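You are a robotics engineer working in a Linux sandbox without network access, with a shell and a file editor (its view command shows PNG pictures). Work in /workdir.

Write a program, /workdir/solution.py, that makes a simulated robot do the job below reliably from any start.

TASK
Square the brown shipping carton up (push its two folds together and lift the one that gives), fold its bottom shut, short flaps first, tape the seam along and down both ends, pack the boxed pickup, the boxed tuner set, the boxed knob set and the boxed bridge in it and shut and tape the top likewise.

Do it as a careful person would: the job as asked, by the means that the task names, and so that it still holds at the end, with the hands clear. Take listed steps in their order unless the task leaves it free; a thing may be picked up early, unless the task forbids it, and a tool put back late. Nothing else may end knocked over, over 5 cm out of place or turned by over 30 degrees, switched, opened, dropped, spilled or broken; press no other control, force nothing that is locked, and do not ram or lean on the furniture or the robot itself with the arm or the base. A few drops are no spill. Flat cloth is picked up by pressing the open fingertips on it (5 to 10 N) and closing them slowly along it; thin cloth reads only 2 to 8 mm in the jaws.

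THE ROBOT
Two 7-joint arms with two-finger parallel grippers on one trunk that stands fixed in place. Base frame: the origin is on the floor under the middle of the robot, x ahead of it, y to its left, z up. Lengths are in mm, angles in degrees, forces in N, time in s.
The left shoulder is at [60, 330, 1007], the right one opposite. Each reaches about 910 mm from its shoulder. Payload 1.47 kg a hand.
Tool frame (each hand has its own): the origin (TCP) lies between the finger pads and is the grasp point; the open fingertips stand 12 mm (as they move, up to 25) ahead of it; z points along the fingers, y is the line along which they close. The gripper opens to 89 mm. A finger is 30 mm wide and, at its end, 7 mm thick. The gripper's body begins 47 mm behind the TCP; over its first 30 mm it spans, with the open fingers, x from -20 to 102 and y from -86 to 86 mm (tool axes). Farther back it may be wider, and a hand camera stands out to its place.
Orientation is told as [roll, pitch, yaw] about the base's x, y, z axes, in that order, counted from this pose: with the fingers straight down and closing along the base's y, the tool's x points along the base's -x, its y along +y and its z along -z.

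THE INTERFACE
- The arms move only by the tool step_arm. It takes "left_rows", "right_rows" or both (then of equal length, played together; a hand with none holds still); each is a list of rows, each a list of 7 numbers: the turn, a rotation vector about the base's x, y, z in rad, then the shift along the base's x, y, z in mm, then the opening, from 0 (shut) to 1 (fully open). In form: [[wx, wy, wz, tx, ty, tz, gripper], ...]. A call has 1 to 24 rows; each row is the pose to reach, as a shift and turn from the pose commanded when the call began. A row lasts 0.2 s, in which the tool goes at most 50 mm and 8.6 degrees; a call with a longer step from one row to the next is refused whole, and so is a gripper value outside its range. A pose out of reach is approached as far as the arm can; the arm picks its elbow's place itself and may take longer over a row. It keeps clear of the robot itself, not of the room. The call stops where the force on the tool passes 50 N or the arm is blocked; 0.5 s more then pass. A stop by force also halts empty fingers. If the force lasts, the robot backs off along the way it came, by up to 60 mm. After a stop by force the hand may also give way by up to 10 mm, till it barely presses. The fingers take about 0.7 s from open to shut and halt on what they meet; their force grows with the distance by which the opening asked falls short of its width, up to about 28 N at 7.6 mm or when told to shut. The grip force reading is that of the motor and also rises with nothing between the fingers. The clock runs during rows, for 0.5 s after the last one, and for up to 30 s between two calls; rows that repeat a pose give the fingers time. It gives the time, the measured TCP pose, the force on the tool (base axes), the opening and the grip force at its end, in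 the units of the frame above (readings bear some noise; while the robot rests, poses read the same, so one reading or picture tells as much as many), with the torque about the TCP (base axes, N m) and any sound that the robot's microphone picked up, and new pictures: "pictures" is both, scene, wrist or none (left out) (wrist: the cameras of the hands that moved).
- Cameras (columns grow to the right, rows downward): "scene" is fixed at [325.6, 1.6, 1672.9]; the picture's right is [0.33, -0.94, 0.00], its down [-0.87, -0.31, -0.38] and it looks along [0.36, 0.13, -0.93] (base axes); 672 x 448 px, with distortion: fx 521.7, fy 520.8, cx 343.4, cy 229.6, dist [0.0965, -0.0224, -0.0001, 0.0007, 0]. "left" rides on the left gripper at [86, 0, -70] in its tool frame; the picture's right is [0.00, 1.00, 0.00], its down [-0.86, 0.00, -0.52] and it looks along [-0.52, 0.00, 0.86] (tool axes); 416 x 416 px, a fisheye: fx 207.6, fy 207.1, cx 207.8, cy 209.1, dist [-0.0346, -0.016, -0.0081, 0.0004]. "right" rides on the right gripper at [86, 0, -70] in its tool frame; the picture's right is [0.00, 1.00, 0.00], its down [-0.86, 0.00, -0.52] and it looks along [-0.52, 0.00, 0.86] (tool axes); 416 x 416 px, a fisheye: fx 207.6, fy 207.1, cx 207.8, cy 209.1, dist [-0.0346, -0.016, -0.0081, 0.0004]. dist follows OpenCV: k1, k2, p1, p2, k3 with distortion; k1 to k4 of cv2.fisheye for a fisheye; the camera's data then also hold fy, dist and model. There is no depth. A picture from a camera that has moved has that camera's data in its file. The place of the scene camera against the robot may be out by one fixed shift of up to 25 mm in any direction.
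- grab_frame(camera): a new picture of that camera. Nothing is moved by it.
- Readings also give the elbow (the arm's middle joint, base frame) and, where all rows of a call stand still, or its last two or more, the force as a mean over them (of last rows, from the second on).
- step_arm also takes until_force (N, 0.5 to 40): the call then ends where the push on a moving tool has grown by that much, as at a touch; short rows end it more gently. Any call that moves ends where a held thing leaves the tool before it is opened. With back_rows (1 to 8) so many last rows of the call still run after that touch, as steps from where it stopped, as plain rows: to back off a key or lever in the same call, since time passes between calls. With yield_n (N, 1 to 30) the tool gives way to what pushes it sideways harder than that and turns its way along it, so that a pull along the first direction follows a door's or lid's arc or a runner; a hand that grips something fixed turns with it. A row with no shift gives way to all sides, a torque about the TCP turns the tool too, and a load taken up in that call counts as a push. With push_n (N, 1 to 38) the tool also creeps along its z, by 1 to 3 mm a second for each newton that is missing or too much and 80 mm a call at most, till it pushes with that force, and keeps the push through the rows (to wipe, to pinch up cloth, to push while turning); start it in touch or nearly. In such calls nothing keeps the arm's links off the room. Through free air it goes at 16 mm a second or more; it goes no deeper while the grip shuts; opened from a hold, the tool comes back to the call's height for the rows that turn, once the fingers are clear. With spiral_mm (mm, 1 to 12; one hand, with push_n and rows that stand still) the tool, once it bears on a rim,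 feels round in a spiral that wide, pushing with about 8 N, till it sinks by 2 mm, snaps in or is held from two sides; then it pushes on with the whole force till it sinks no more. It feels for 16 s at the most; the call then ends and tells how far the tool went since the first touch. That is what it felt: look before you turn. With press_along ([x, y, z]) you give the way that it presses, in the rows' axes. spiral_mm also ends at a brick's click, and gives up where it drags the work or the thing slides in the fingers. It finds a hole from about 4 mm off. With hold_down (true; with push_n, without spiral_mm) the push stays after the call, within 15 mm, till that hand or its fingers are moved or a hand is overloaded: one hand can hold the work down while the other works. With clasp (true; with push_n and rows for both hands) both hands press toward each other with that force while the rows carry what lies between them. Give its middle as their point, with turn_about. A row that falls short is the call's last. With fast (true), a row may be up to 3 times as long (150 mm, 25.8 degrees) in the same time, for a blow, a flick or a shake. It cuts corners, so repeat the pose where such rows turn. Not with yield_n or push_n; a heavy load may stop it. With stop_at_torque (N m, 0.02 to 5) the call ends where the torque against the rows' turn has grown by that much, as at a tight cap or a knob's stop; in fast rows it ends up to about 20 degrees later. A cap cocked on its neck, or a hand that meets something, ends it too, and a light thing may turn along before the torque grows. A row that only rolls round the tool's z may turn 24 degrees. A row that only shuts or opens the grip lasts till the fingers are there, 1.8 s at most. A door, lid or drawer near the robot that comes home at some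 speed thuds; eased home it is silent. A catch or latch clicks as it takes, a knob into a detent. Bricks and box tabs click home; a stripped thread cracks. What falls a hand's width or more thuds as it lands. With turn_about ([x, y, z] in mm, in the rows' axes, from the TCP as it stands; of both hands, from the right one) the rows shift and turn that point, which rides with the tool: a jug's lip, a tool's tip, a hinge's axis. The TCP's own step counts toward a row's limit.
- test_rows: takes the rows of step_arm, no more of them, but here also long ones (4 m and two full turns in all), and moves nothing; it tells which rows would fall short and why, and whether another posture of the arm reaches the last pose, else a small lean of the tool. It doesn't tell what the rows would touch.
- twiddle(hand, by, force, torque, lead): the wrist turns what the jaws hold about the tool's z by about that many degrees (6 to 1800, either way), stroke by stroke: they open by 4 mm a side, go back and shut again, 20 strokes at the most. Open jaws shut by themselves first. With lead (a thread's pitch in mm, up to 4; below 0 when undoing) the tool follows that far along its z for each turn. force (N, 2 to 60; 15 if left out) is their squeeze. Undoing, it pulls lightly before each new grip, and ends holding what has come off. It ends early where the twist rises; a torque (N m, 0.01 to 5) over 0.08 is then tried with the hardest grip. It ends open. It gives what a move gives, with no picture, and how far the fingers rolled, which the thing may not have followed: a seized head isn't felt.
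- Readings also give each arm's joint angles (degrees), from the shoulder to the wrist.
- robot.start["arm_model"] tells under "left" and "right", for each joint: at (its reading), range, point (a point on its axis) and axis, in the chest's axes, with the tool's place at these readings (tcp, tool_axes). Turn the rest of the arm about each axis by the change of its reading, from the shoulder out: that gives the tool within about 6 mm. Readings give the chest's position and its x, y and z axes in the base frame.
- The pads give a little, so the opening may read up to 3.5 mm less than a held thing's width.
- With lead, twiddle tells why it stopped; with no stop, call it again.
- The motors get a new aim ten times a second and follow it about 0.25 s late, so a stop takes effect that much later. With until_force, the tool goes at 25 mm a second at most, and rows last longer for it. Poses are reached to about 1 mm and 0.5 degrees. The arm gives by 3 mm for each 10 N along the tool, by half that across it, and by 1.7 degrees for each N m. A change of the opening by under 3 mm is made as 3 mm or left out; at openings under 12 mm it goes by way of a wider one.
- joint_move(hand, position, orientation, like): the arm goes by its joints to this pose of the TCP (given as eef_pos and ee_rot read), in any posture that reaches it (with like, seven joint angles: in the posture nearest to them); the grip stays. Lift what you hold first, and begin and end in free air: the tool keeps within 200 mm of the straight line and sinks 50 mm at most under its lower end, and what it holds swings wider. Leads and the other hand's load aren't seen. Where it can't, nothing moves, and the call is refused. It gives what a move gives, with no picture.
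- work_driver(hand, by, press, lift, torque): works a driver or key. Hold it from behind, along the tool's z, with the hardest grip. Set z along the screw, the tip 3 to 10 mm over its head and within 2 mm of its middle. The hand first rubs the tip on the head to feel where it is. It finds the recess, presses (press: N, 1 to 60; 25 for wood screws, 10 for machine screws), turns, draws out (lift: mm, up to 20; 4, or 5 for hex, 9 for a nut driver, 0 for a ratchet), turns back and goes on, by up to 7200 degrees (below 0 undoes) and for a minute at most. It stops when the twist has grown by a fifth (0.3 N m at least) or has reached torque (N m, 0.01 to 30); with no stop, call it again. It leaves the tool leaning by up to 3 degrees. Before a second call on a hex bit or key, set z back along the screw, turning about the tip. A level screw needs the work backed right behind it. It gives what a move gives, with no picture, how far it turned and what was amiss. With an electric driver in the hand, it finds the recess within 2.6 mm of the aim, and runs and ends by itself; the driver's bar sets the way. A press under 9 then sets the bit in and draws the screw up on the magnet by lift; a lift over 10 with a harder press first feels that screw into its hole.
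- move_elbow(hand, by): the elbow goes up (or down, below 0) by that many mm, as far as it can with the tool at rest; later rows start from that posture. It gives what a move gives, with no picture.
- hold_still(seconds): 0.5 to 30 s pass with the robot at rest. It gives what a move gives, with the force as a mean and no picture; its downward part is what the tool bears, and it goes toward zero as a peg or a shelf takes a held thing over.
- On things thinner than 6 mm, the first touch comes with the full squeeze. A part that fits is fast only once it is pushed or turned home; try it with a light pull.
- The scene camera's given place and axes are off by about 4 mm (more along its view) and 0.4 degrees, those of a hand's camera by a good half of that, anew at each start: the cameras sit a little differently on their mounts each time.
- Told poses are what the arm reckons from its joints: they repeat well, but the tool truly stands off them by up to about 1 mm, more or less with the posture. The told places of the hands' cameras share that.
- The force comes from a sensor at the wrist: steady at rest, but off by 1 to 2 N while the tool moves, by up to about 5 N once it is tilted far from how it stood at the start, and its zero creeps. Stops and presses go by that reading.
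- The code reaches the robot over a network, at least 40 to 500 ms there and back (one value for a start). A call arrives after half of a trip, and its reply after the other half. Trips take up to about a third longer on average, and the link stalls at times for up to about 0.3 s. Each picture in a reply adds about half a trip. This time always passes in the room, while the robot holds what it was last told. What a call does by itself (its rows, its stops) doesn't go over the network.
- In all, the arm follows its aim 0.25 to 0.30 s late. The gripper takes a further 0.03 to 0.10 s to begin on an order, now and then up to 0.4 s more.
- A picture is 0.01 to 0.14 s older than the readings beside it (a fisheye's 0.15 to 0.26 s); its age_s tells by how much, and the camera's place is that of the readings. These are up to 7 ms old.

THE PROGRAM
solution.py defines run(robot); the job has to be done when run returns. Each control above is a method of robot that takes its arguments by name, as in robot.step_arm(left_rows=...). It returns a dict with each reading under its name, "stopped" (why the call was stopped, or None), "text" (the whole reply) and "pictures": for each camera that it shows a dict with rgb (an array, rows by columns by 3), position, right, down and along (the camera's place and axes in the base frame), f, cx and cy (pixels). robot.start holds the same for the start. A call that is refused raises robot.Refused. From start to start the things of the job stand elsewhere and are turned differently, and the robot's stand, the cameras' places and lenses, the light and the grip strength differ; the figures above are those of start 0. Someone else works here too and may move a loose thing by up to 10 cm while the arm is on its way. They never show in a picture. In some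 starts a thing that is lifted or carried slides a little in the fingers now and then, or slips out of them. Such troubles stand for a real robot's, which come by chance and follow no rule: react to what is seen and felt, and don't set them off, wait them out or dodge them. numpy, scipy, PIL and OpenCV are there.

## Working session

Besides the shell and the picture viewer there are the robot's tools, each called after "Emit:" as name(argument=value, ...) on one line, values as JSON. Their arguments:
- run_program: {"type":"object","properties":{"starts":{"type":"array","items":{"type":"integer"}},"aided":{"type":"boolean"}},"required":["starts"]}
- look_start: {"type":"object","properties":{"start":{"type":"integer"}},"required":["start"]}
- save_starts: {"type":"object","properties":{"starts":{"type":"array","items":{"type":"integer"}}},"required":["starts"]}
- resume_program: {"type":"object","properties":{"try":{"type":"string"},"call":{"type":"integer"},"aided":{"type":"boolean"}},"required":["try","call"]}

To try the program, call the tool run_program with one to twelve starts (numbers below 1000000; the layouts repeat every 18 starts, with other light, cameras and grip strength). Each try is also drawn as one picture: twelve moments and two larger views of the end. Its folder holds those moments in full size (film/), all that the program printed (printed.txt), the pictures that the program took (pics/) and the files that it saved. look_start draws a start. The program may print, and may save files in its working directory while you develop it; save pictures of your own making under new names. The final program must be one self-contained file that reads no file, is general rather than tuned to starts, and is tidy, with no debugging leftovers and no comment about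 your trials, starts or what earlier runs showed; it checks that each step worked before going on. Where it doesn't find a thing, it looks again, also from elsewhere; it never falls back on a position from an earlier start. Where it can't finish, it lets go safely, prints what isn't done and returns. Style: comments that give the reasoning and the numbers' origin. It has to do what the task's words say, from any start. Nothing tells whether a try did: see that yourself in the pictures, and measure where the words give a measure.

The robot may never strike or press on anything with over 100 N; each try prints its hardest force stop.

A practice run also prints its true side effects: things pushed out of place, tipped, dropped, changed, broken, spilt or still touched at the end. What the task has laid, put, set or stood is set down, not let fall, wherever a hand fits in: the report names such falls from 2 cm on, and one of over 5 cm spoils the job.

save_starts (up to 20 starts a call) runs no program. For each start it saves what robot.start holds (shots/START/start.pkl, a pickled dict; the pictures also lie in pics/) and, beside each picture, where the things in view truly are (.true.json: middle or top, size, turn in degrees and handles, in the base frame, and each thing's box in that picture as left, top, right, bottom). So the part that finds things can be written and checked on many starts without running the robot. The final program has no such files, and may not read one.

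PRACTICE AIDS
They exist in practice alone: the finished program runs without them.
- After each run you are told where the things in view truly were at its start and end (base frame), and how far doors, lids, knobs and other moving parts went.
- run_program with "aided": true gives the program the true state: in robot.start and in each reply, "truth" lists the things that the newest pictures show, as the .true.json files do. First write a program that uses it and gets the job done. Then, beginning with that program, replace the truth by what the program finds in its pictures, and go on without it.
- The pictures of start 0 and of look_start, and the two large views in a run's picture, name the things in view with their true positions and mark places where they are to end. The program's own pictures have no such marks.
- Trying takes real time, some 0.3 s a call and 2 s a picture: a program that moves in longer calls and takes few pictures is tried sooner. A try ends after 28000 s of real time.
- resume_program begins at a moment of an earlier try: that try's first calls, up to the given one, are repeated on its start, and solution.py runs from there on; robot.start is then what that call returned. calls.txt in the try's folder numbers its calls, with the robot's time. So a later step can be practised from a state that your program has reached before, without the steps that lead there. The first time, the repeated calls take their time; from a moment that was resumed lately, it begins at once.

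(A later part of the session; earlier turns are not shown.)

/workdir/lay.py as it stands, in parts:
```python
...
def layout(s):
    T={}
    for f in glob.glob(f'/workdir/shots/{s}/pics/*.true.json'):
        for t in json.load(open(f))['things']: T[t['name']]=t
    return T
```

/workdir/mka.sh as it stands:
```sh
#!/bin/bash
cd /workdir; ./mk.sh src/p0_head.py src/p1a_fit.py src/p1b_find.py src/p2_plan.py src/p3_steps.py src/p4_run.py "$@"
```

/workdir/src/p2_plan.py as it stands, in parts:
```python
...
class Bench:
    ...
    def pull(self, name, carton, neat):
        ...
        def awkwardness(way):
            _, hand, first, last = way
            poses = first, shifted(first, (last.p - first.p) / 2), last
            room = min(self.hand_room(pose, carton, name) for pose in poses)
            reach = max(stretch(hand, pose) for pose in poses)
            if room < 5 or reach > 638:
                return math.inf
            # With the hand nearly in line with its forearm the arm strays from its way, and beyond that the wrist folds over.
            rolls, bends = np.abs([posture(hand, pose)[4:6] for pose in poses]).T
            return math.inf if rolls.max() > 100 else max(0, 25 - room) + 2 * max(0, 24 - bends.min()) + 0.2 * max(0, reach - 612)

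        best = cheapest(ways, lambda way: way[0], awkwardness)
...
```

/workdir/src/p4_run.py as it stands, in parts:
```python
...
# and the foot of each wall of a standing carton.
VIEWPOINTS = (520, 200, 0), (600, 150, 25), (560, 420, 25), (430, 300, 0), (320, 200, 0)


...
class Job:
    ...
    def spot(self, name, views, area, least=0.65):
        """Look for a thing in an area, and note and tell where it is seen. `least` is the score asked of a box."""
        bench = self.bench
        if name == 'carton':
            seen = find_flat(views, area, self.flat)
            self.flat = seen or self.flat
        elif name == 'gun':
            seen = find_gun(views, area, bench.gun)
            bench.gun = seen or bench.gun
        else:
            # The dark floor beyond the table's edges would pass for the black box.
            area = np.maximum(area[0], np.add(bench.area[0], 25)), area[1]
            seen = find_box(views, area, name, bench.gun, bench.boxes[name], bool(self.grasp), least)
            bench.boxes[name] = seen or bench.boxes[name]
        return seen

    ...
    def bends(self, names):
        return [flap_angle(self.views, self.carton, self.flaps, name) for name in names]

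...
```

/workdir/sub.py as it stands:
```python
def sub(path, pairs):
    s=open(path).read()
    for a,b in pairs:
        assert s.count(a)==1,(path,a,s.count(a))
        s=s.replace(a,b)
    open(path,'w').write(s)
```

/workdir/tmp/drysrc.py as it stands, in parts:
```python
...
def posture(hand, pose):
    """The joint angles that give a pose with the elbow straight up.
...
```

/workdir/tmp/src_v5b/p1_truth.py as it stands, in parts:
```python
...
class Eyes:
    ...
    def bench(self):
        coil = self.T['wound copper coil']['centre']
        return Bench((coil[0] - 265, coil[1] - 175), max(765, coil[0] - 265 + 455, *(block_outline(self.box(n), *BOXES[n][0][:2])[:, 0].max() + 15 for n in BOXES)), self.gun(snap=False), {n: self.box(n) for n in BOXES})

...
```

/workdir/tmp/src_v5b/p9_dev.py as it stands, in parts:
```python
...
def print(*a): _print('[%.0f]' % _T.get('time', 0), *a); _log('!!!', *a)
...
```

```bash
cd /workdir; cat src/p3_steps.py
```

```text
# ------------------------------------------------------------------ the carton

def press(arms, hand, normal, force, free, stiffness, limit=12):
    """Go on against a surface until it pushes back with about `force`.

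    `free` is the force read in free air. Tells how far the hand had to go.
    """
    gone = 0.0
    for _ in range(3 + limit // 4):
        missing = force - (arms.force(hand) - free) @ normal
        if abs(missing) < 0.25 * force:
            return gone
        step = float(np.clip(missing / stiffness, -4, 4))
        gone += step
        if abs(gone) > limit:
            break
        arms.move(**{hand: shifted(arms.aim[hand], -step * normal)})
    raise Trouble('the %s hand does not feel the surface where it was seen' % hand)


def on_top(flat, side, height):
    return tips(flat.at(0, 110 * side, height), leaning(side * flat.u), 0.7)


def beside_fold(flat, side, height):
    return tips(flat.at(0, (FLAT_WIDE + 8) * side, height), leaning(side * flat.u), 0.7, -PAD)


def slide_flat(arms, flat, goal):
    """Press on the flat carton's walls and take it along: pads grip twice as well as the table."""
    # Along the line in which they close, the fingers give and creep by about 10 mm.
    goal = Place(*(goal.c + np.clip((goal.c - flat.c) @ flat.e, -10, 10) * flat.e), goal.yaw)
    free = {h: arms.force(h) for h in HANDS}
    arms.both(lambda s: on_top(flat, s, 2 * BOARD), mm=6)
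    for h in HANDS:
        press(arms, h, Z, 7, free[h], 3)
    height = {side: arms.aim[h].p[2] - tip_length(0.7) - TABLE for h, side in HANDS.items()}
    arms.both(lambda s: [on_top(flat.towards(goal, k / 4), s, height[s]) for k in range(1, 5)], mm=10, degrees=2)
    arms.both(lambda s: on_top(goal, s, 60), mm=15)


def clasp(place, pitch, half):
    """Fingertips on both long walls, `half` from the middle, the hands pitched about u."""
    def pose(side):
        # Leaning out by 35 degrees clears the flaps. Pitched back, a hand also has to lean out
        # further than its shoulder lies, or it comes in line with its forearm and the wrist locks.
        out = side * place.u
        reach = from_shoulder('left' if side > 0 else 'right', place.c)
        most = np.clip(bearing((reach @ place.e, -reach @ out)) + 2, 35, 58)
        R = leaning(out, np.interp(pitch, [-25, 0], [most, 35]), up=cos(pitch) * Z + sin(pitch) * place.e)
        return tips(place.c + half * out, R, 0.7, edge=-PAD)
    return pose


SQUEEZE = HALF_WIDE - 5     # the arms' give makes 5 mm about 10 N, ten times the carton's weight
TURN_HEIGHT = TABLE + 175   # the flaps' corners swing 165 round the middle of the walls


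def pitches(back_at, ahead_at):
    """(strain, pitch back, pitch ahead) for a quarter turn between two places.

    Pitched back too far, a hand comes in line with its forearm; pitched ahead
    too far, it is out of reach.
    """
    def cost(back):
        return sum(strain(hand, clasp(place, pitch, SQUEEZE)(side)) for hand, side in HANDS.items()
                   for place, pitch in ((back_at, back), (ahead_at, back + 90))) + 0.01 * abs(back + 25)
    return min((cost(back), back, back + 90) for back in range(-50, -4, 5))


def lying_place(flat, mirror):
    """Where squaring up leaves the carton, on a short wall."""
    return Place(*flat.at(0, 25 * mirror, HALF_LONG), flat.yaw)


def quarter_turn(arms, start, goal, first, last):
    """Clasp the carton at `start`, lift it, pitch it and set it down at `goal`."""
    def through(steps, **speed):
        arms.both(lambda s: [clasp(*step)(s) for step in steps], **speed)

    arms.lift_elbows()
    through([(start, first, SQUEEZE)], mm=4)
    arms.clasping = True
    carried = [(start.towards(goal, k / 15).raised(TURN_HEIGHT + 30 * sin(12 * k)), first + (last - first) * k / 15,
                SQUEEZE) for k in range(16)]
    through(carried + [(goal.raised(goal.c[2] + 12), last, SQUEEZE)], mm=20)
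    down = goal.raised(goal.c[2] - 3)
    through([(down, last, SQUEEZE)], mm=4)
    arms.clasping = False
    through([(down, last, HALF_WIDE + 6), (down, last, HALF_WIDE + 25)], mm=7)


def square_up(arms, flat, mirror, goal):
    """Open the flat carton to a tube and stand it at `goal`, bottom up.

    `mirror` is 1 where the short panel on top lies to the left, else -1.
    The carton is a four-bar linkage. Pushed together, both folds rise round the
    crease beneath. Its creases keep only about 0.6 of a bend, so they are bent
    on to 135 degrees before the tube is rolled on to a short wall.
    """
    u = mirror * flat.u

    def folds(opened, tilt, squeeze, sink, long_lean, short_lean, shift):
        crease = flat.c + (shift - 30) * u + 3 * Z
        give = 3 * min(1, opened / 60) - squeeze
        long = crease + 210 * (cos(tilt) * u + sin(tilt) * Z) + give * u
        short = crease + 150 * (sin(opened - tilt) * Z - cos(opened - tilt) * u) - give * u
        long[2] = max(long[2] - sink / 3, TABLE + 2)
        short[2] = max(short[2] - sink, TABLE + 2 + 2 * PAD * sin(short_lean))
        return {mirror: tips(long, leaning(u, long_lean), 0.7, -PAD),
                -mirror: tips(short, leaning(-u, short_lean), 0.7, -PAD)}

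    def through(stages, **speed):
        arms.both(lambda s: [folds(*stage)[s] for stage in stages], **speed)

    def span():
        return norm(arms.pose('left').p - arms.pose('right').p)

    def push():
        return (arms.force('left') - arms.force('right')) @ flat.u / 2

    arms.lift_elbows()
    if arms.both(lambda s: beside_fold(flat, s, 2), mm=5, until=6):
        raise Trouble('a finger came down on something beside the folds')
    # Lying flat, the linkage is near its dead point. It starts to give, slowly, at about 30 N
    # once the folds are free to rise. If it only comes up as a plank, it is laid down and
    # taken afresh: pushed harder in the air, it would snap open and hit the table.
    arms.clasping = True
    for force in (35, 39, 41):
        squeeze = 17
        for _ in range(5):
            through([(0, 0, squeeze, 0, 0, 0, 0)], mm=5)
            if push() > force - 1.5:
                break
            squeeze += min(4, (force + 1 - push()) / 2)     # a millimetre a side adds about 2 N
        flat_span = span()
        through([(opened, opened * 5 / 12, squeeze, 0, 0, 0, 0) for opened in (3, 6, 6, 6, 6, 6, 8, 10, 12, 12, 12, 15, 18)])
        if push() < 10:                     # this far open, it still pushes back with over 20 N
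            arms.clasping = False
            raise Trouble('the folds slipped out of the fingers')
        if span() < flat_span - 2.2:        # half of what 18 degrees make
            break
        through([(0, 0, give, 0, 0, 0, 0) for give in (10, -6)], mm=6)
    else:
        raise Trouble('the folds did not give')
    through([(24, 10, squeeze - 4, 0, 0, 0, 0)] * 4)
    through([(30, 12.5, 10, 3, 0, 0, 0), (36, 15, 5, 6, 0, 0, 0),
             (42, 18, 3, 7, 0, 0, 0), (60, 26, 2, 8, 4, 4, 15), (75, 33, 2, 9, 8, 8, 30), (90, 41, 2, 10, 12, 12, 50),
             (105, 50, 2, 10, 12, 12, 70), (120, 59, 2, 10, 12, 12, 90), (135, 68, 2, 10, 12, 12, 110),
             (137, 69, 2, 10, 12, 12, 110)], mm=20, degrees=4)
    through([(135, 76, 2, 10, 12, 22, 120), (126, 82, 2, 10, 12, 28, 125), (116, 87, 2, 10, 12, 32, 130)],
            mm=20, degrees=4)
    through([(108, 89, 2, 10, 12, 32, 130), (100, 90, 2, 10, 12, 32, 130), (95, 90, 2, 10, 12, 32, 130)],
            mm=20, degrees=4)
    # The upper fingers rest in the groove of their corner. Leaning by more than
    # their angle of friction (under 45 degrees), they slide out of it and down the wall.
    through([(95, 90, 2, 10, lean, 32, 130) for lean in (28, 44, 60)], degrees=6)
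    through([(95, 90, 2, 55, 60, 32, 130)], mm=4)
    # It would sag the way it came, so the hand on that side stays while the other moves up.
    free = 'right' if mirror == 1 else 'left'
    arms.move(mm=4, **{free: shifted(arms.aim[free], 15 * Z - 25 * u)})
    arms.lift_elbows()
    lying = lying_place(flat, mirror)
    first, last = pitches(*(lying, goal)[::mirror])[1:][::mirror]
    steps = [(60, 0.2, 82, 100), (40, 0.45, 81, 100), (20, 0.7, 80, 95), (0, 1, 80, 90)]
    arms.both(lambda s: [clasp(lying.raised(lying.c[2] + up), share * first, guard if s == mirror else other)(s)
                         for up, share, guard, other in steps], mm=20, degrees=5)
    quarter_turn(arms, lying, goal, first, last)


def turn_over(arms, carton, goal):
    """Two quarter turns, holding the walls 20 mm from their middle towards the open top.

    That keeps the hands above the gun and the boxes when the carton stands low.
    """
    _, last, first = pitches(goal, carton)
    lying = Place(*goal.at(-30)[:2], TABLE + HALF_LONG, goal.yaw)
    for start, end in ((carton.raised(ON_FLAPS - 20), lying), (lying, goal.raised(UPRIGHT + 20))):
        arms.both(lambda s: [clasp(start.raised(start.c[2] + 70), 20, HALF_WIDE + 40)(s),
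                             clasp(start, first, HALF_WIDE + 12)(s)], mm=25)
        quarter_turn(arms, start, end, first, last)
    # Rising while still pitched back, a hand would come in line with its forearm.
    arms.both(clasp(end.raised(end.c[2] + 70), 10, HALF_WIDE + 40), mm=25)


def slide_carton(arms, carton, goal):
    """Clasp the standing carton and slide it over the table."""
    start, end = (place.raised(carton.c[2] + 20) for place in (carton, goal))
    arms.both(lambda s: [clasp(start.raised(start.c[2] + 150), 0, HALF_WIDE + 40)(s),
                         clasp(start, 0, HALF_WIDE + 12)(s)], mm=25)
    arms.both(clasp(start, 0, SQUEEZE), mm=4)
    arms.both(lambda s: [clasp(start.towards(end, k / 3), 0, SQUEEZE)(s) for k in (1, 2, 3)], mm=12, degrees=3)
    arms.both(lambda s: [clasp(end, 0, HALF_WIDE + off)(s) for off in (6, 25)], mm=7)


def on_flap(carton, out, hinge, rise_, angle, along):
    """A point on the outside of a flap bent in by `angle`, and the normal there."""
    normal = cos(angle) * out + sin(angle) * Z
    point = carton.c + hinge * out + rise_ * Z + along * (cos(angle) * Z - sin(angle) * out)
    return point + BOARD / 2 * normal, normal


def end_hands(carton):
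    """The hand for each end of the carton: the far one goes to the nearer arm."""
    return {1: 'left', -1: 'right'} if carton.c[1] > 0 else {1: 'right', -1: 'left'}


def fold_short_flaps(arms, carton, deepest):
    """Bend in one short flap and then the other, the free hand backing the light carton.

    They keep about half of a bend, so they go well past flat. The fingers sweep the
    whole arc from upright, which meets a flap from outside however far it is bent.
    """
    hands = end_hands(carton)
    # Both lean back, for reach and to miss each other; the near one as far as its flap lets it.
    backing = {1: leaning(carton.e, -8), -1: leaning(carton.e, -45)}

    def flap(end, angle, along, off=0):
        point, normal = on_flap(carton, end * carton.e, SHORT_HINGE, SHORT_RISE, angle, along)
        R = leaning(carton.e, -15)
        if end < 0:     # 7 degrees towards its own arm is all that the long flaps leave room for
            R = turn(carton.e, -7 * HANDS[hands[end]]) @ leaning(carton.e, np.interp(angle, [80, 125], [-48, -25]))
        return touching(point + off * normal, normal, R, 0.0)

    def wall(end, off, up=0):
        return touching(carton.at(end * (HALF_LONG + off), 0, 30 + up), end * carton.e, backing[end], 0.0)

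    def aside(end, pose):
        return shifted(pose, 110 * HANDS[hands[end]] * carton.u)

    def fold(end):
        arms.move(mm=12, **{hands[end]: [flap(end, a, 62) for a in np.linspace(0, 60, 8)]})
        # From here on the push is mostly downward. The way back follows the same arc,
        # because going straight up would drag the carton along.
        way = [flap(end, a, 62 - (a - 60) / 10) for a in np.linspace(60, deepest[end], 8)]
        arms.move(mm=12, **{hands[end]: way + way[-1:] * 3, hands[-end]: wall(-end, 30)})
        arms.move(mm=20, **{hands[end]: way[::-2] + [flap(end, 40, 62), flap(end, 10, 80, 10)]})

    first = flap(1, 0, 62, 18)
    arms.move(**{hands[1]: [aside(1, flap(1, 0, 115, 20)), shifted(first, 25 * Z), first],
                 hands[-1]: [aside(-1, wall(-1, 50, 130)), wall(-1, 30, 30), wall(-1, 12)]})
    arms.move(mm=6, **{hands[-1]: wall(-1, 1)})
    fold(1)
    arms.move(mm=25, **{hands[1]: [wall(1, 18, 50), wall(1, 12)],
                        hands[-1]: [flap(-1, 0, 40, 35), flap(-1, 0, 62, 15)]})
    arms.move(mm=6, **{hands[1]: wall(1, 2)})
    fold(-1)
    arms.move(**{hands[end]: aside(end, flap(end, 0, 115, 20)) for end in (1, -1)})


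def fold_long_flaps(arms, carton, starts):
    """Crease the long flaps one after the other while the short ones are held down."""
    def edge(side, angle, up):
        point, _ = on_flap(carton, side * carton.u, LONG_HINGE, LONG_RISE, angle, LONG_FLAP)
        return tips(point + up * Z, leaning(side * carton.u, 15 + max(0, angle) * 2 / 3), 0.7, edge=-4)

    def face(side, angle, along, off=0):
        point, normal = on_flap(carton, side * carton.u, LONG_HINGE, LONG_RISE, angle, along)
        return touching(point + off * normal, normal, leaning(side * carton.u, 45), 0.7)

    def crease(hand, start):
        # Pushed on its face, the flap would shove the light carton away. Pressed
        # on its top edge, it folds with little push to the side.
        side = HANDS[hand]
        angles = np.linspace(start, max(45, start), 12)
        arms.move(mm=12, **{hand: [edge(side, start, 6)] + [edge(side, angle, -3.5) for angle in angles]})
        arms.move(mm=12, **{hand: [face(side, *step) for step in ((55, 66), (65, 60), (75, 56), (85, 54), (95, 54))]})

    def over_short_flaps(height):
        return tips(carton.at(0, 32, SHORT_RISE + height), leaning(carton.u), 1.0)

    arms.move(left=[over_short_flaps(130), over_short_flaps(60)],
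              right=[edge(-1, starts[1], 60), edge(-1, starts[1], 20)])
    arms.move(mm=10, left=over_short_flaps(2))
    crease('right', starts[1])
    # The right flap now holds the short ones, and the right hand the carton.
    arms.move(left=[over_short_flaps(115), edge(1, starts[0], 40), edge(1, starts[0], 20)])
    crease('left', starts[0])
    arms.both(lambda s: [face(s, angle, 54) for angle in (75, 60, 45, 30)] + [face(s, 20, 90, 50)], mm=20)


def holding_pose(carton, height):
    """A finger over each long flap at the near end, 30 mm from the seam.

    The hand leans away to the near left, which leaves the far half to the gun.
    """
    return tips(carton.at(-57, 0, LID + height), leaning(turn(Z, 129) @ carton.e, 45), 1.0, edge=PAD)


def hold_shut(arms, carton):
    """The left hand holds both long flaps down."""
    above = holding_pose(carton, 70)
    # Leaning sideways first keeps the hand out of line with its forearm, where the wrist is singular.
    arms.move(left=[Pose(above.p + 40 * Z, leaning(carton.u, 45)), above])
    free = arms.force('left')
    arms.move(mm=10, left=holding_pose(carton, -5))
    press(arms, 'left', Z, 13, free, 2)


# ------------------------------------------------------------------ the gun

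# The gun's pitch: the angle from the seam ahead of it (towards the robot) up to
# its handle. The blade meets the surface under the roller from 47 degrees on
# where the roller runs down a wall, so it passes the near wall at less.
FAR_PITCH, NEAR_PITCH = 102, 35
# The gun is heavy, rolls when it falls and lives by the table's edge, so
# it is carried low: with its roller 12 mm over the highest box.
LOW = TABLE + 36 + 12 + ROLLER_RADIUS


def gun_pose(roller, e, pitch):
    """The pose of a gun that stands on edge with its roller's middle at `roller`."""
    x = cos(pitch) * e - sin(pitch) * Z
    R = axes(np.cross(Z, e), x)
    return Pose(roller - R @ ROLLER, R)


def gun_grasp(place):
    return Pose(place.c + 2 * Z, leaning(place.e), 0.55)


class Gun:
    """The tape gun, from when the right hand takes it until it is put back."""

    def __init__(self, arms, eyes):
        self.arms, self.eyes = arms, eyes
        self.home = None        # where it was first found
        self.seat = None        # its pose in the tool frame; None while it is only shifted
        self.carton = None      # what it is working on

    def move(self, poses, loose=False, **speed):
        """Move the gun, rather than the hand, through the poses. `loose` ones yield to the arm's reach."""
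        turns = [pose.R @ self.seat.R.T for pose in poses]
        way = [Pose(pose.p - R @ self.seat.p, R) for pose, R in zip(poses, turns)]
        self.arms.move(right=[within_reach('right', pose) for pose in way] if loose else way, **speed)

    def check_seat(self, most=math.inf):
        """See how it now sits in the jaws; its roller may have strayed by `most` mm."""
        # The roll is out of the camera's sight only if the grip is near the handle's end.
        self.seat = self.eyes.gun_seat(self.seat) or Pose(85 * X, np.eye(3))
        if norm(self.seat.p + self.seat.R @ ROLLER - ROLLER) > most:
            raise Trouble('the gun has slid in the jaws')

    @staticmethod
    def rolling_up(place):
        """From lying to upright. Lifted flat, its weight would swing it down in the
        jaws, so it is first rolled up on the table over the rim of its roller."""
        pivot = place.at(0, -ROLLER[1] - ROLLER_RADIUS, -GUN_HALF - 2)
        rolled = [Pose(pivot + turn(place.e, a) @ (place.c - pivot), turn(place.e, a) @ leaning(place.e))
                  for a in (0, 5, 15, 25, 35, 45, 55, 70)]
        return rolled[:-1] + [Pose(rolled[-2].p + 30 * Z, rolled[-1].R), gun_pose(place.raised(LOW).at(105, -10), place.e, 40)]

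    def grasp(self, pose):
        arms = self.arms
        if arms.move(mm=5, until=6, right=pose):
            raise Trouble('the fingers came down on the gun')
        arms.grip('right', 0.0)
        if abs(arms.width('right') - 2 * HANDLE_HALF + 2) > 3:
            arms.grip('right', pose.grip)
            raise Trouble("the jaws did not find the gun's handle")
        arms.holding['right'] = 'gun'
        self.seat = self.carton = None

    def release(self):
        self.arms.holding['right'] = None
        self.arms.grip('right', 0.55)
        self.arms.move(right=shifted(self.arms.aim['right'], 120 * Z))

    def take(self, place):
        self.grasp(gun_grasp(place))
        self.seat = Pose(2 * Z, np.eye(3))
        self.move(self.rolling_up(place)[1:], loose=True, mm=25, degrees=5)
        self.check_seat(18)

    def put_back(self):
        if self.carton:
            self.lift_off()
        way = self.rolling_up(self.home)[::-1]
        self.move(way[:1], loose=True, mm=30, degrees=6)
        self.check_seat()
        self.move(way[1:], loose=True, mm=20, degrees=5)
        self.release()

    def lift_off(self):
        """From anywhere along the strip: off the carton, and down at its right."""
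        hand, carton = self.arms.aim['right'], self.carton
        gun = Pose(hand.p + hand.R @ self.seat.p, hand.R @ self.seat.R)
        along, _, up = (gun.p + gun.R @ ROLLER - carton.c) @ carton.R
        gun = shifted(gun, 18 * np.sign(along) * (abs(along) > HALF_LONG - 10) * carton.e)
        self.move([gun], mm=6)
        if along > HALF_LONG - 10:
            way = [shifted(gun, max(0, LOW - carton.c[2] - up) * Z), gun_pose(carton.raised(LOW).at(150, -150), carton.e, 75)]
        else:
            way = [shifted(gun, max(0, LID + 32 - up) * Z), gun_pose(carton.at(0, -130, LID + 32), carton.e, 45),
                   gun_pose(carton.raised(LOW).at(40, -155), carton.e, 45)]
        with contextlib.suppress(FellShort):        # short of the last pose, it is still clear of the carton
            self.move(way, mm=30, degrees=6)
        self.carton = None

    def relay(self, grasp, start, goal):
        """Take the lying gun just over the table from one place to another, round the side that the wrist allows."""
        def pose(share, turned, up):
            R = turn(Z, share * turned)
            return Pose(start.towards(goal, share).at(z=up) + R @ (grasp.p - start.c), R @ grasp.R)

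        def heading(pose):
            return twist('right', pose) + bearing(from_shoulder('right', pose.p))

        self.grasp(grasp)
        turned = heading(pose(1, goal.yaw - start.yaw, 0)) - heading(grasp)
        self.arms.move(mm=15, degrees=4, right=[pose(k / 8, turned, 10) for k in range(9)] + [pose(1, turned, 0)])
        self.release()

    def tape(self, carton):
        """One strip: up the far wall, along the seam, down the near wall, cut."""
        arms, e = self.arms, carton.e
        error = np.zeros(3)     # what the roller felt: where the carton is, against where it was seen

        def roller(along, up, pitch, facing, force):
            """The roller on the carton at (along, up), where its surface is turned by
            `facing` from the far wall's (0) over the top's (90) to the near wall's (180)."""
            normal = cos(facing) * e + sin(facing) * Z
            pose = gun_pose(carton.at(along, 0, up) + ROLLER_RADIUS * normal + error, e, pitch)
            # Arm and grip give at the roller: 1.6 N/mm along the gun and 0.59 across
            # it, and the gun's own weight lowers it by up to 3 mm.
            x, y = pose.R[:, 0], pose.R[:, 1]
            return shifted(pose, -force * (x * (normal @ x) / 1.6 + y * (normal @ y) / 0.59) - 3 * cos(pitch) * y)

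        def feel(facing, pitch, force, limit=12):
            """Press on with this force. On the top that corrects the height, elsewhere the place along the seam."""
            normal = cos(facing) * e + sin(facing) * Z
            across = sin(pitch + facing) ** 2
            gone = press(arms, 'right', normal, force, free, 1 / (across / 0.59 + (1 - across) / 1.6), limit)
            error[:] -= gone * (Z if facing == 90 else e / cos(facing))

        def behind(aside, height):
            return touching(carton.at(50, aside, top + height), Z, leaning(carton.u, 30), 0.6)

        top, foot = LID, LID - 50
        self.move([gun_pose(carton.raised(LOW).at(150, -150), e, 75), gun_pose(carton.raised(LOW).at(140, -20), e, 95)],
                  mm=30, degrees=6)
        self.carton = carton
        self.check_seat(18)
        self.move([roller(HALF_LONG + 14, foot, FAR_PITCH, 0, 0)], mm=20)
        self.check_seat(18)
        free = arms.force('right')
        # The tape takes from about 4 N on. Across the gun, 6.5 N would pry the jaws open.
        self.move([roller(HALF_LONG, foot, FAR_PITCH, 0, 5.6)], mm=4)
        feel(0, FAR_PITCH, 5.6)
        self.move([roller(HALF_LONG, top - 8, 100, 0, 5.6)], mm=8)
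        if 'rip' not in arms.heard:
            raise Trouble('no tape came off the roll')
        self.move([roller(HALF_LONG, top - 2, 100, 0, 5)]
                  + [roller(HALF_LONG - 1, top, 100 - f / 3, f, 5 + f / 60) for f in range(15, 91, 15)]
                  + [roller(35, top, 64, 90, 6.5)], mm=8, degrees=4)
        self.check_seat(45)
        feel(90, 64, 6.5)
        # The tape now holds the flaps. The left hand makes way for the gun and then
        # holds the carton behind it, on the seam, so that the roller can't turn it.
        held = arms.aim['left']
        arms.move(left=[shifted(held, 40 * Z + 20 * carton.u), shifted(held, 50 * Z + 110 * carton.u), behind(130, 50)])
        self.move([roller(-30, top, 52, 90, 6), roller(-90, top, 42, 90, 5.5)], mm=10, degrees=4)
        arms.move(left=[behind(8, 30), behind(8, 12)])
        unloaded = arms.force('left')
        arms.move(mm=5, left=behind(8, -6))
        press(arms, 'left', Z, 15, unloaded, 2.5)
        feel(90, 42, 5.5)
        # Pushed up, the roller gives way towards the top, so under load it would hang on
        # the near edge. It goes round ever more lightly, and presses on again just below.
        self.move([roller(1 - HALF_LONG, top, 45 - facing / 18, facing, force)
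                   for facing, force in ((90, 5), (105, 4), (120, 3), (135, 2), (150, 1), (165, 0))]
                  + [roller(-HALF_LONG - 3, top - 5, NEAR_PITCH, 180, 0)], mm=5, degrees=4)
        # The carton may give way here, so both pushes are set afresh on the way down.
        for up in (top - 8, top - 29, foot):
            self.move([roller(-HALF_LONG, up, NEAR_PITCH, 180, 6.2)], mm=6)
            press(arms, 'left', Z, 15, unloaded, 2.5)
            feel(180, NEAR_PITCH, 6.2, 28)
        for pitch in (48, 55, 60, 65):
            self.move([roller(-HALF_LONG, foot, pitch, 180, 5.5)], degrees=3)
            if 'snap' in arms.heard:
                break
        else:
            raise Trouble('the blade did not cut the tape')
        self.lift_off()
        arms.move(left=behind(60, 80))


# ------------------------------------------------------------------ the boxes

GRIP_DEPTH = 15     # the knuckles of a hand that sets a box on the floor are then level with the hinges
HAND_BACK = 60      # a box's end sticks out this far behind the fingers, just beyond the hand's back
INSIDE_LONG = HALF_LONG - BOARD
CEILING = UPRIGHT + SHORT_RISE - BOARD / 2      # the underside of the shut short flaps
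CARRY_HEIGHT = 1000.0


def slide_box(arms, hand, first, last):
    """Press on a box's top and take it along."""
    free = arms.force(hand)
    arms.move(mm=5, **{hand: shifted(first, -2 * Z)})
    press(arms, hand, Z, 6, free, 2.2)
    arms.move(mm=12, **{hand: shifted(arms.aim[hand], last.p - first.p)})
    arms.move(**{hand: [shifted(last, 20 * Z), over(hand, last)]})


def over(hand, pose, height=CARRY_HEIGHT):
    return within_reach(hand, shifted(pose, (height - pose.p[2]) * Z))


def grasp_box(arms, hand, box, grasp):
    wide = box.size[1]
    if arms.move(mm=5, until=5, **{hand: grasp}):
        raise Trouble('the fingers came down on the ' + box.name)
    arms.grip(hand, (wide - 5.5) / JAWS)        # about 20 N, which spares the thin card
    if abs(arms.width(hand) - wide) > 3.5:
        arms.grip(hand, grasp.grip)
        raise Trouble('the jaws did not find the ' + box.name)
    arms.holding[hand] = box.name
    lifted = Pose(grasp.p, grasp.R)
    arms.move(mm=25, **{hand: [shifted(lifted, 60 * Z), over(hand, lifted)]})


def return_box(arms, hand, grasp):
    """Set a held box down where it was taken."""
    held = Pose(grasp.p, grasp.R)
    arms.move(**{hand: over(hand, arms.aim[hand])})
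    arms.move(**{hand: arms.swing(hand, over(hand, held)) + [shifted(held, 40 * Z)]})
    arms.move(mm=5, until=5, **{hand: shifted(held, -3 * Z)})
    arms.holding[hand] = None
    arms.grip(hand, grasp.grip)


def stack_pose(carton, size, end, level, gap):
    """The hand's pose that sets a box on `level`, `gap` from the wall at that end.

    The camera is over the carton's middle. Between the rigid walls the knuckles
    let the jaws open to 54 mm, and to 57 with the hand 14 degrees askew, which
    the 52 mm pickup needs to come free.
    """
    _, wide, high = size
    skew = 14 if wide > 51 else 0
    point = carton.at(end * (INSIDE_LONG - gap - HAND_BACK * cos(skew) - wide / 2 * sin(skew)))
    point[2] = level + high - GRIP_DEPTH
    R = leaning(turn(Z, skew) @ (-end * carton.e))
    return Pose(tips(point, R, wide / JAWS).p, R)


def entry_pose(seat, level):
    """Over the seat, with the box 12 mm above the open flaps."""
    return shifted(seat, (UPRIGHT + LONG_RISE + LONG_FLAP + 12 - level) * Z)


def set_box(arms, hand, box, carton, end, level, slack):
    """Lower the box until it is borne, at most `slack` over `level`, and let go.

    Tells on what level it rests, or None if it met something higher up and is still held.
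    """
    wide = box.size[1]
    clear = stack_pose(carton, box.size, end, level, 14)
    # The two lower boxes leave 10 mm between them only if each lies against its end
    # wall. So each is moved up to the wall, which at worst pushes the carton a little.
    seat = stack_pose(carton, box.size, end, level, -2 if level < FLOOR + 10 else 5)
    arms.move(mm=20, **{hand: entry_pose(clear, level)})
    if not arms.move(mm=8, until=6, **{hand: shifted(clear, max(FLOOR + 50 - level, 15) * Z)}):
        arms.move(mm=5, **{hand: shifted(seat, max(FLOOR + 46 - level, 12) * Z)})
        arms.move(mm=5, until=6, **{hand: shifted(seat, -12 * Z)})
    short = arms.pose(hand).p[2] - seat.p[2]
    if short > slack:
        arms.move(mm=15, **{hand: entry_pose(arms.aim[hand], level + short)})
        return None
    arms.holding[hand] = None
    arms.grip(hand, (wide + 3.3) / JAWS)
    arms.move(mm=8, **{hand: shifted(arms.aim[hand], 24 * Z)})
    # Once the fingers are over the box they shut, which draws the knuckles in from the flaps.
    arms.grip(hand, min(0.3, (wide - 8) / JAWS))
    if arms.width(hand) > wide - 5:
        arms.holding[hand] = box.name
        raise Trouble('the %s came up with the fingers' % box.name)
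    arms.move(mm=20, **{hand: [shifted(arms.aim[hand], -14 * end * carton.e + 20 * Z), over(hand, clear)]})
    # Up to 14 mm come from the box sitting lower in the jaws, not from what it rests on.
    return level + short * (short > 14)
```

```bash
cd /workdir; cat lay.py | head -30; ls shots | head -50; cat tmp/t144.py | head -60; cat sub.py
```

```text
import json,glob,numpy as np
def layout(s):
    T={}
    for f in glob.glob(f'/workdir/shots/{s}/pics/*.true.json'):
        for t in json.load(open(f))['things']: T[t['name']]=t
    return T
0
1
10
11
12
13
14
15
16
17
2
200
201
202
203
204
205
206
207
208
209
210
211
212
213
214
215
216
217
218
219
220
221
222
223
224
225
226
227
228
229
230
231
232
233
234
235
236
237
238
import sys, types, numpy as np, time, collections
sys.path.insert(0,'/workdir')
def load(d):
    S=types.ModuleType('S'); exec(''.join(open(d+'/'+f+'.py').read() for f in 'p0_head p1a_fit p1b_find p2_plan p3_steps p4_run'.split()),S.__dict__); return S
S=load(sys.argv[1]); rng=np.random.default_rng(1); C=collections.Counter(); t0=time.time()
for i in range(int(sys.argv[2])):
    c=S.Place(rng.uniform(425,510),rng.uniform(-25,115),S.UPRIGHT,rng.uniform(-12,0))
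    mat=S.Place(c.c[0]+rng.uniform(30,80),rng.uniform(-70,20),740,0)
    b=S.Bench(mat,S.Place(mat.c[0]+300,0,740,0)); b.gun=S.Place(rng.uniform(360,540),mat.c[1]-rng.uniform(240,290),769,0)
    k=rng.integers(4); names=list(S.BOXES)[k:]; b.boxes={}
    for j,n in enumerate(names[1:]):
        sz=S.BOXES[n][0]; b.boxes[n]=S.Box(n,sz,True,S.Place(c.c[0]+rng.uniform(215,260),-190+130*(len(names)-2-j),740+sz[2]/2,rng.uniform(-180,180)))
    n=names[0]; sz=S.BOXES[n][0]
    while True:
        e,u=rng.uniform(-150,200),rng.uniform(-170,170); box=S.Box(n,sz,True,S.Place(*c.at(e,u)[:2],740+sz[2]/2,rng.uniform(-180,180)))
        o=S.block_outline(box,*sz[:2])
        if 2<c.gap(o,S.HALF_LONG,S.HALF_WIDE)<35 and box.c[0]>b.front+20 and all(x.gap(o,*x.size[:2]/2)>3 for x in b.boxes.values()) and box.gap(S.gun_outline(b.gun),*box.size[:2]/2)>3: break
    b.boxes[n]=box; seq=[]
    for step in range(10):
        box=b.boxes[n]; way=b.way_to(n,c)
        if not way:
            g=b.packing_place(n,c)
            if not g: seq.append('STUCK'); break
            c=g; seq.append('shift'); continue
        h,pose,last=way; q=S.posture(h,pose); park=c.at(-60,-230*S.HANDS[h])
        tag=('pull' if last else 'grasp')+('!fold' if abs(q[4])>100 else '')+('!park' if np.linalg.norm((pose.p-park)[:2])<160 else '')
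        seq.append(tag)
        if not last: break
        b.boxes[n]=box.at_place(S.Place(*(box.c+last.p-pose.p),box.yaw))
    else: seq.append('LOOP')
    side=('far' if e>0 else 'near') if abs(e)-S.HALF_LONG>abs(u)-S.HALF_WIDE else ('left' if u>0 else 'right')
    C[side,' '.join(seq)]+=1
for k in sorted(C): print(C[k],*k)
print(round(time.time()-t0),'s')
def sub(path, pairs):
    s=open(path).read()
    for a,b in pairs:
        assert s.count(a)==1,(path,a,s.count(a))
        s=s.replace(a,b)
    open(path,'w').write(s)
```

```bash
cd /workdir; cat > tmp/t150.py <<'E'
import sys; sys.path.insert(0,'/workdir')
from lay import *
import os
T=layout(0); print(list(T))
ys=[]
for s in sorted(map(int,os.listdir('/workdir/shots'))):
    T=layout(s)
    mats=[t for n,t in T.items() if 'mat' in n]
    if not mats: continue
    m=mats[0]; mc=m.get('middle') or m.get('top')
    for n,t in T.items():
        if n.startswith('boxed'):
            c=t.get('middle') or t.get('top'); ys.append((c[1]-mc[1],c[0]-mc[0],s,n))
ys.sort(); print(len(ys)); print(ys[:5]); print(ys[-3:]); print(min(y[1] for y in ys), max(y[1] for y in ys))
E
./py tmp/t150.py
```

```text
['boxed pickup', 'brown shipping carton inside', 'boxed tuner set', 'boxed knob set', 'boxed bridge', 'brown shipping carton left bottom flap', 'brown shipping carton left wall', 'brown shipping carton front bottom flap', 'brown shipping carton back bottom flap', 'brown shipping carton left top flap', 'brown shipping carton back wall', 'wound copper coil', 'brown shipping carton front top flap', 'red tape gun', 'flat ceramic magnet']
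0
[]
[]Traceback (most recent call last):
  File "/workdir/tmp/t150.py", line 14, in <module>
    ys.sort(); print(len(ys)); print(ys[:5]); print(ys[-3:]); print(min(y[1] for y in ys), max(y[1] for y in ys))
                                                                    ~~~^^^^^^^^^^^^^^^^^^
ValueError: min() iterable argument is empty
```

```bash
cd /workdir; cat > tmp/t150.py <<'E'
import sys; sys.path.insert(0,'/workdir')
from lay import *
import os
for s in range(18):
    T=layout(s)
    def c(n):
        t=T.get(n); 
        return None if t is None else tuple(round(v) for v in (t.get('middle') or t.get('top'))[:2])
    print(s,[c(n) for n in ('boxed pickup','boxed tuner set','boxed knob set','boxed bridge','red tape gun')])
E
./py tmp/t150.py; grep -h -i "mat" runs/088_start53*/printed.txt | head
```

```text
  File "/workdir/tmp/t150.py", line 9, in <module>
    print(s,[c(n) for n in ('boxed pickup','boxed tuner set','boxed knob set','boxed bridge','red tape gun')])
             ~^^^
  File "/workdir/tmp/t150.py", line 8, in c
    return None if t is None else tuple(round(v) for v in (t.get('middle') or t.get('top'))[:2])
                                                          ~~~~~~~~~~~~~~~~~~~~~~~~~~~~~~~~~^^^^
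TypeError: 'NoneType' object is not subscriptable
```

```bash
cd /workdir; cat > tmp/t150.py <<'E'
import sys; sys.path.insert(0,'/workdir')
from lay import *
import os
print(layout(0)['boxed pickup'])
def c(T,n):
    t=T.get(n)
    if t is None: return None
    for k,v in t.items():
        if isinstance(v,list) and len(v)==3 and k!='size': return tuple(round(x) for x in v[:2])
for s in range(18):
    T=layout(s)
    print(s,[c(T,n) for n in ('boxed pickup','boxed tuner set','boxed knob set','boxed bridge','red tape gun','wound copper coil')])
E
./py tmp/t150.py
```

```text
{'name': 'boxed pickup', 'centre': [758.0, 323.0, 758.0], 'size': [90.0, 52.0, 36.0], 'yaw': 79.0, 'tilt': 0, 'foot_top_z': [740.0, 776.0], 'box': [193, 245, 235, 274]}
0 [(758, 323), (822, 186), (638, 279), (824, -74), (614, -232), (705, 500)]
1 [(736, 195), (604, 268), (732, 52), (710, -127), (578, -278), None]
2 [(536, 107), (686, 133), (726, -194), (756, -336), (528, -424), (605, 300)]
3 [(625, 246), (688, 113), (555, -67), (694, -188), (396, -257), (505, 450)]
4 [(758, 165), (781, -78), (564, -168), (670, -233), (585, -388), (655, 350)]
5 [(675, 104), (840, -34), (818, -161), (804, -281), None, (705, 300)]
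6 [(739, 90), (725, -37), (533, 135), (752, -172), (518, -377), (605, 350)]
7 [(728, 149), (787, -5), (779, -137), (783, -263), (665, -390), (655, 350)]
8 [(607, 270), (745, 176), (805, 0), (798, -123), (564, -282), None]
9 [(624, 225), (712, 43), (693, -93), (708, -205), (505, -347), (605, 400)]
10 [(724, 174), (726, 24), (686, -97), (721, -213), (565, -370), (605, 350)]
11 [(640, 157), (772, 50), (758, -42), (770, -293), (556, -345), (655, 350)]
12 [(461, 179), (742, 54), (764, 165), (778, -106), None, (605, 350)]
13 [(668, 209), (670, 69), (658, -58), (736, -169), (544, -301), (605, 400)]
14 [(705, 253), (712, -35), (775, 82), (749, -136), None, (605, 500)]
15 [(587, 227), (713, 159), (758, -66), (754, -226), (550, -334), None]
16 [(678, 92), (801, -31), (812, -165), (777, -304), (662, -428), (705, 300)]
17 [(654, 246), (807, 145), (790, 12), (810, -154), (607, -288), None]
```

```bash
cd /workdir; cat > tmp/e160.py <<'E'
import sys; sys.path.insert(0,'/workdir')
from sub import sub
sub('/workdir/src/p4_run.py',[
("(430, 300, 0), (320, 200, 0)\n","(430, 300, 0), (320, 200, 0), (680, 200, 15)\n"),
("""            # The dark floor beyond the table's edges would pass for the black box.
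            area = np.maximum(area[0], np.add(bench.area[0], 25)), area[1]""",
"""            # The dark floor beyond the table's edges would pass for the black box. Along the right one lies the gun.
            area = np.maximum(area[0], np.add(bench.area[0], (25, 70))), area[1]"""),
])
sub('/workdir/src/p2_plan.py',[
("""            rolls, bends = np.abs([posture(hand, pose)[4:6] for pose in poses]).T
            return math.inf if rolls.max() > 100 else max(0, 25 - room) + 2 * max(0, 24 - bends.min()) + 0.2 * max(0, reach - 612)
""",
"""            elbows, rolls, bends = np.abs([posture(hand, pose)[3:6] for pose in poses]).T
            if rolls.max() > 100 or elbows.max() > 168:
                return math.inf
            return max(0, 25 - room) + 2 * max(0, 24 - bends.min()) + 0.2 * max(0, reach - 612)
"""),
])
E
cp -r src tmp/src_v6a; ./py tmp/e160.py; ./py tmp/t144.py tmp/src_v6a 60; echo; ./py tmp/t144.py src 60; cat tmp/dryall.sh
```

```text
11 far grasp
1 far pull grasp
5 far shift grasp
9 left grasp
9 left pull grasp
1 left shift grasp
1 near pull grasp
14 right grasp
9 right pull grasp
46 s

11 far grasp
1 far pull grasp
5 far shift grasp
9 left grasp
9 left pull grasp
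1 left shift grasp
1 near pull grasp
14 right grasp
9 right pull grasp
46 s
#!/bin/bash
cd /workdir; ./py dry.py 0 1 2 3 4 5 6 7 8 > tmp/dryA.txt 2>&1 & ./py dry.py 9 10 11 12 13 14 15 16 17 > tmp/dryB.txt 2>&1; wait
cat tmp/dryA.txt tmp/dryB.txt | grep "####\|bend\|Stopped\|Trying\|Error" | tr '\n' ' ' | sed 's/####/\n/g; s/  */ /g; s/ bend//g; s/fold_short_flaps/fsf/g'; echo
```

```bash
cd /workdir; ./mka.sh; timeout 560 tmp/dryall.sh | cut -c1-200; cp solution.py tmp/final_v6.py; rm -rf tmp/src_v6; cp -r src tmp/src_v6; wc solution.py; grep -n "open(\|import \|dev\|truth" solution.py; ./py -m pyflakes solution.py 2>&1 | head
```

```text
built

 start 0 
 start 1 
 start 2 ! hold_shut l -5 27 72 ! tape l -2 21 61 
 start 3 ! square_up r 6 35 94 
 start 4 
 start 5 ! hold_shut l 9 -3 81 ! fsf l 9 22 -59 
 start 6 ! fsf l -9 91 -16 ! fold l -17 91 -18 
 start 7 
 start 8 
 start 9 
 start 10 
 start 11 ! fsf l -11 95 -9 ! fold l -18 96 -11 ! go l 6 19 -8 
 start 12 ! fsf l -10 92 -17 ! fold l -17 92 -18 ! go l 8 15 -17 
 start 13 
 start 14 
 start 16 ! hold_shut l 7 11 109 ! fsf l 0 82 -36 ! fold l -8 103 -37 ! go l 7 29 -35 ! tape l 8 12 104 
 start 17 
  2218  14374 108497 solution.py
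9:import contextlib
10:import itertools
11:import math
12:import re
13:from collections import namedtuple
14:from functools import partial
16:import cv2
17:import numpy as np
18:from scipy import ndimage
19:from scipy.spatial.transform import Rotation
python3.13: No module named pyflakes
```

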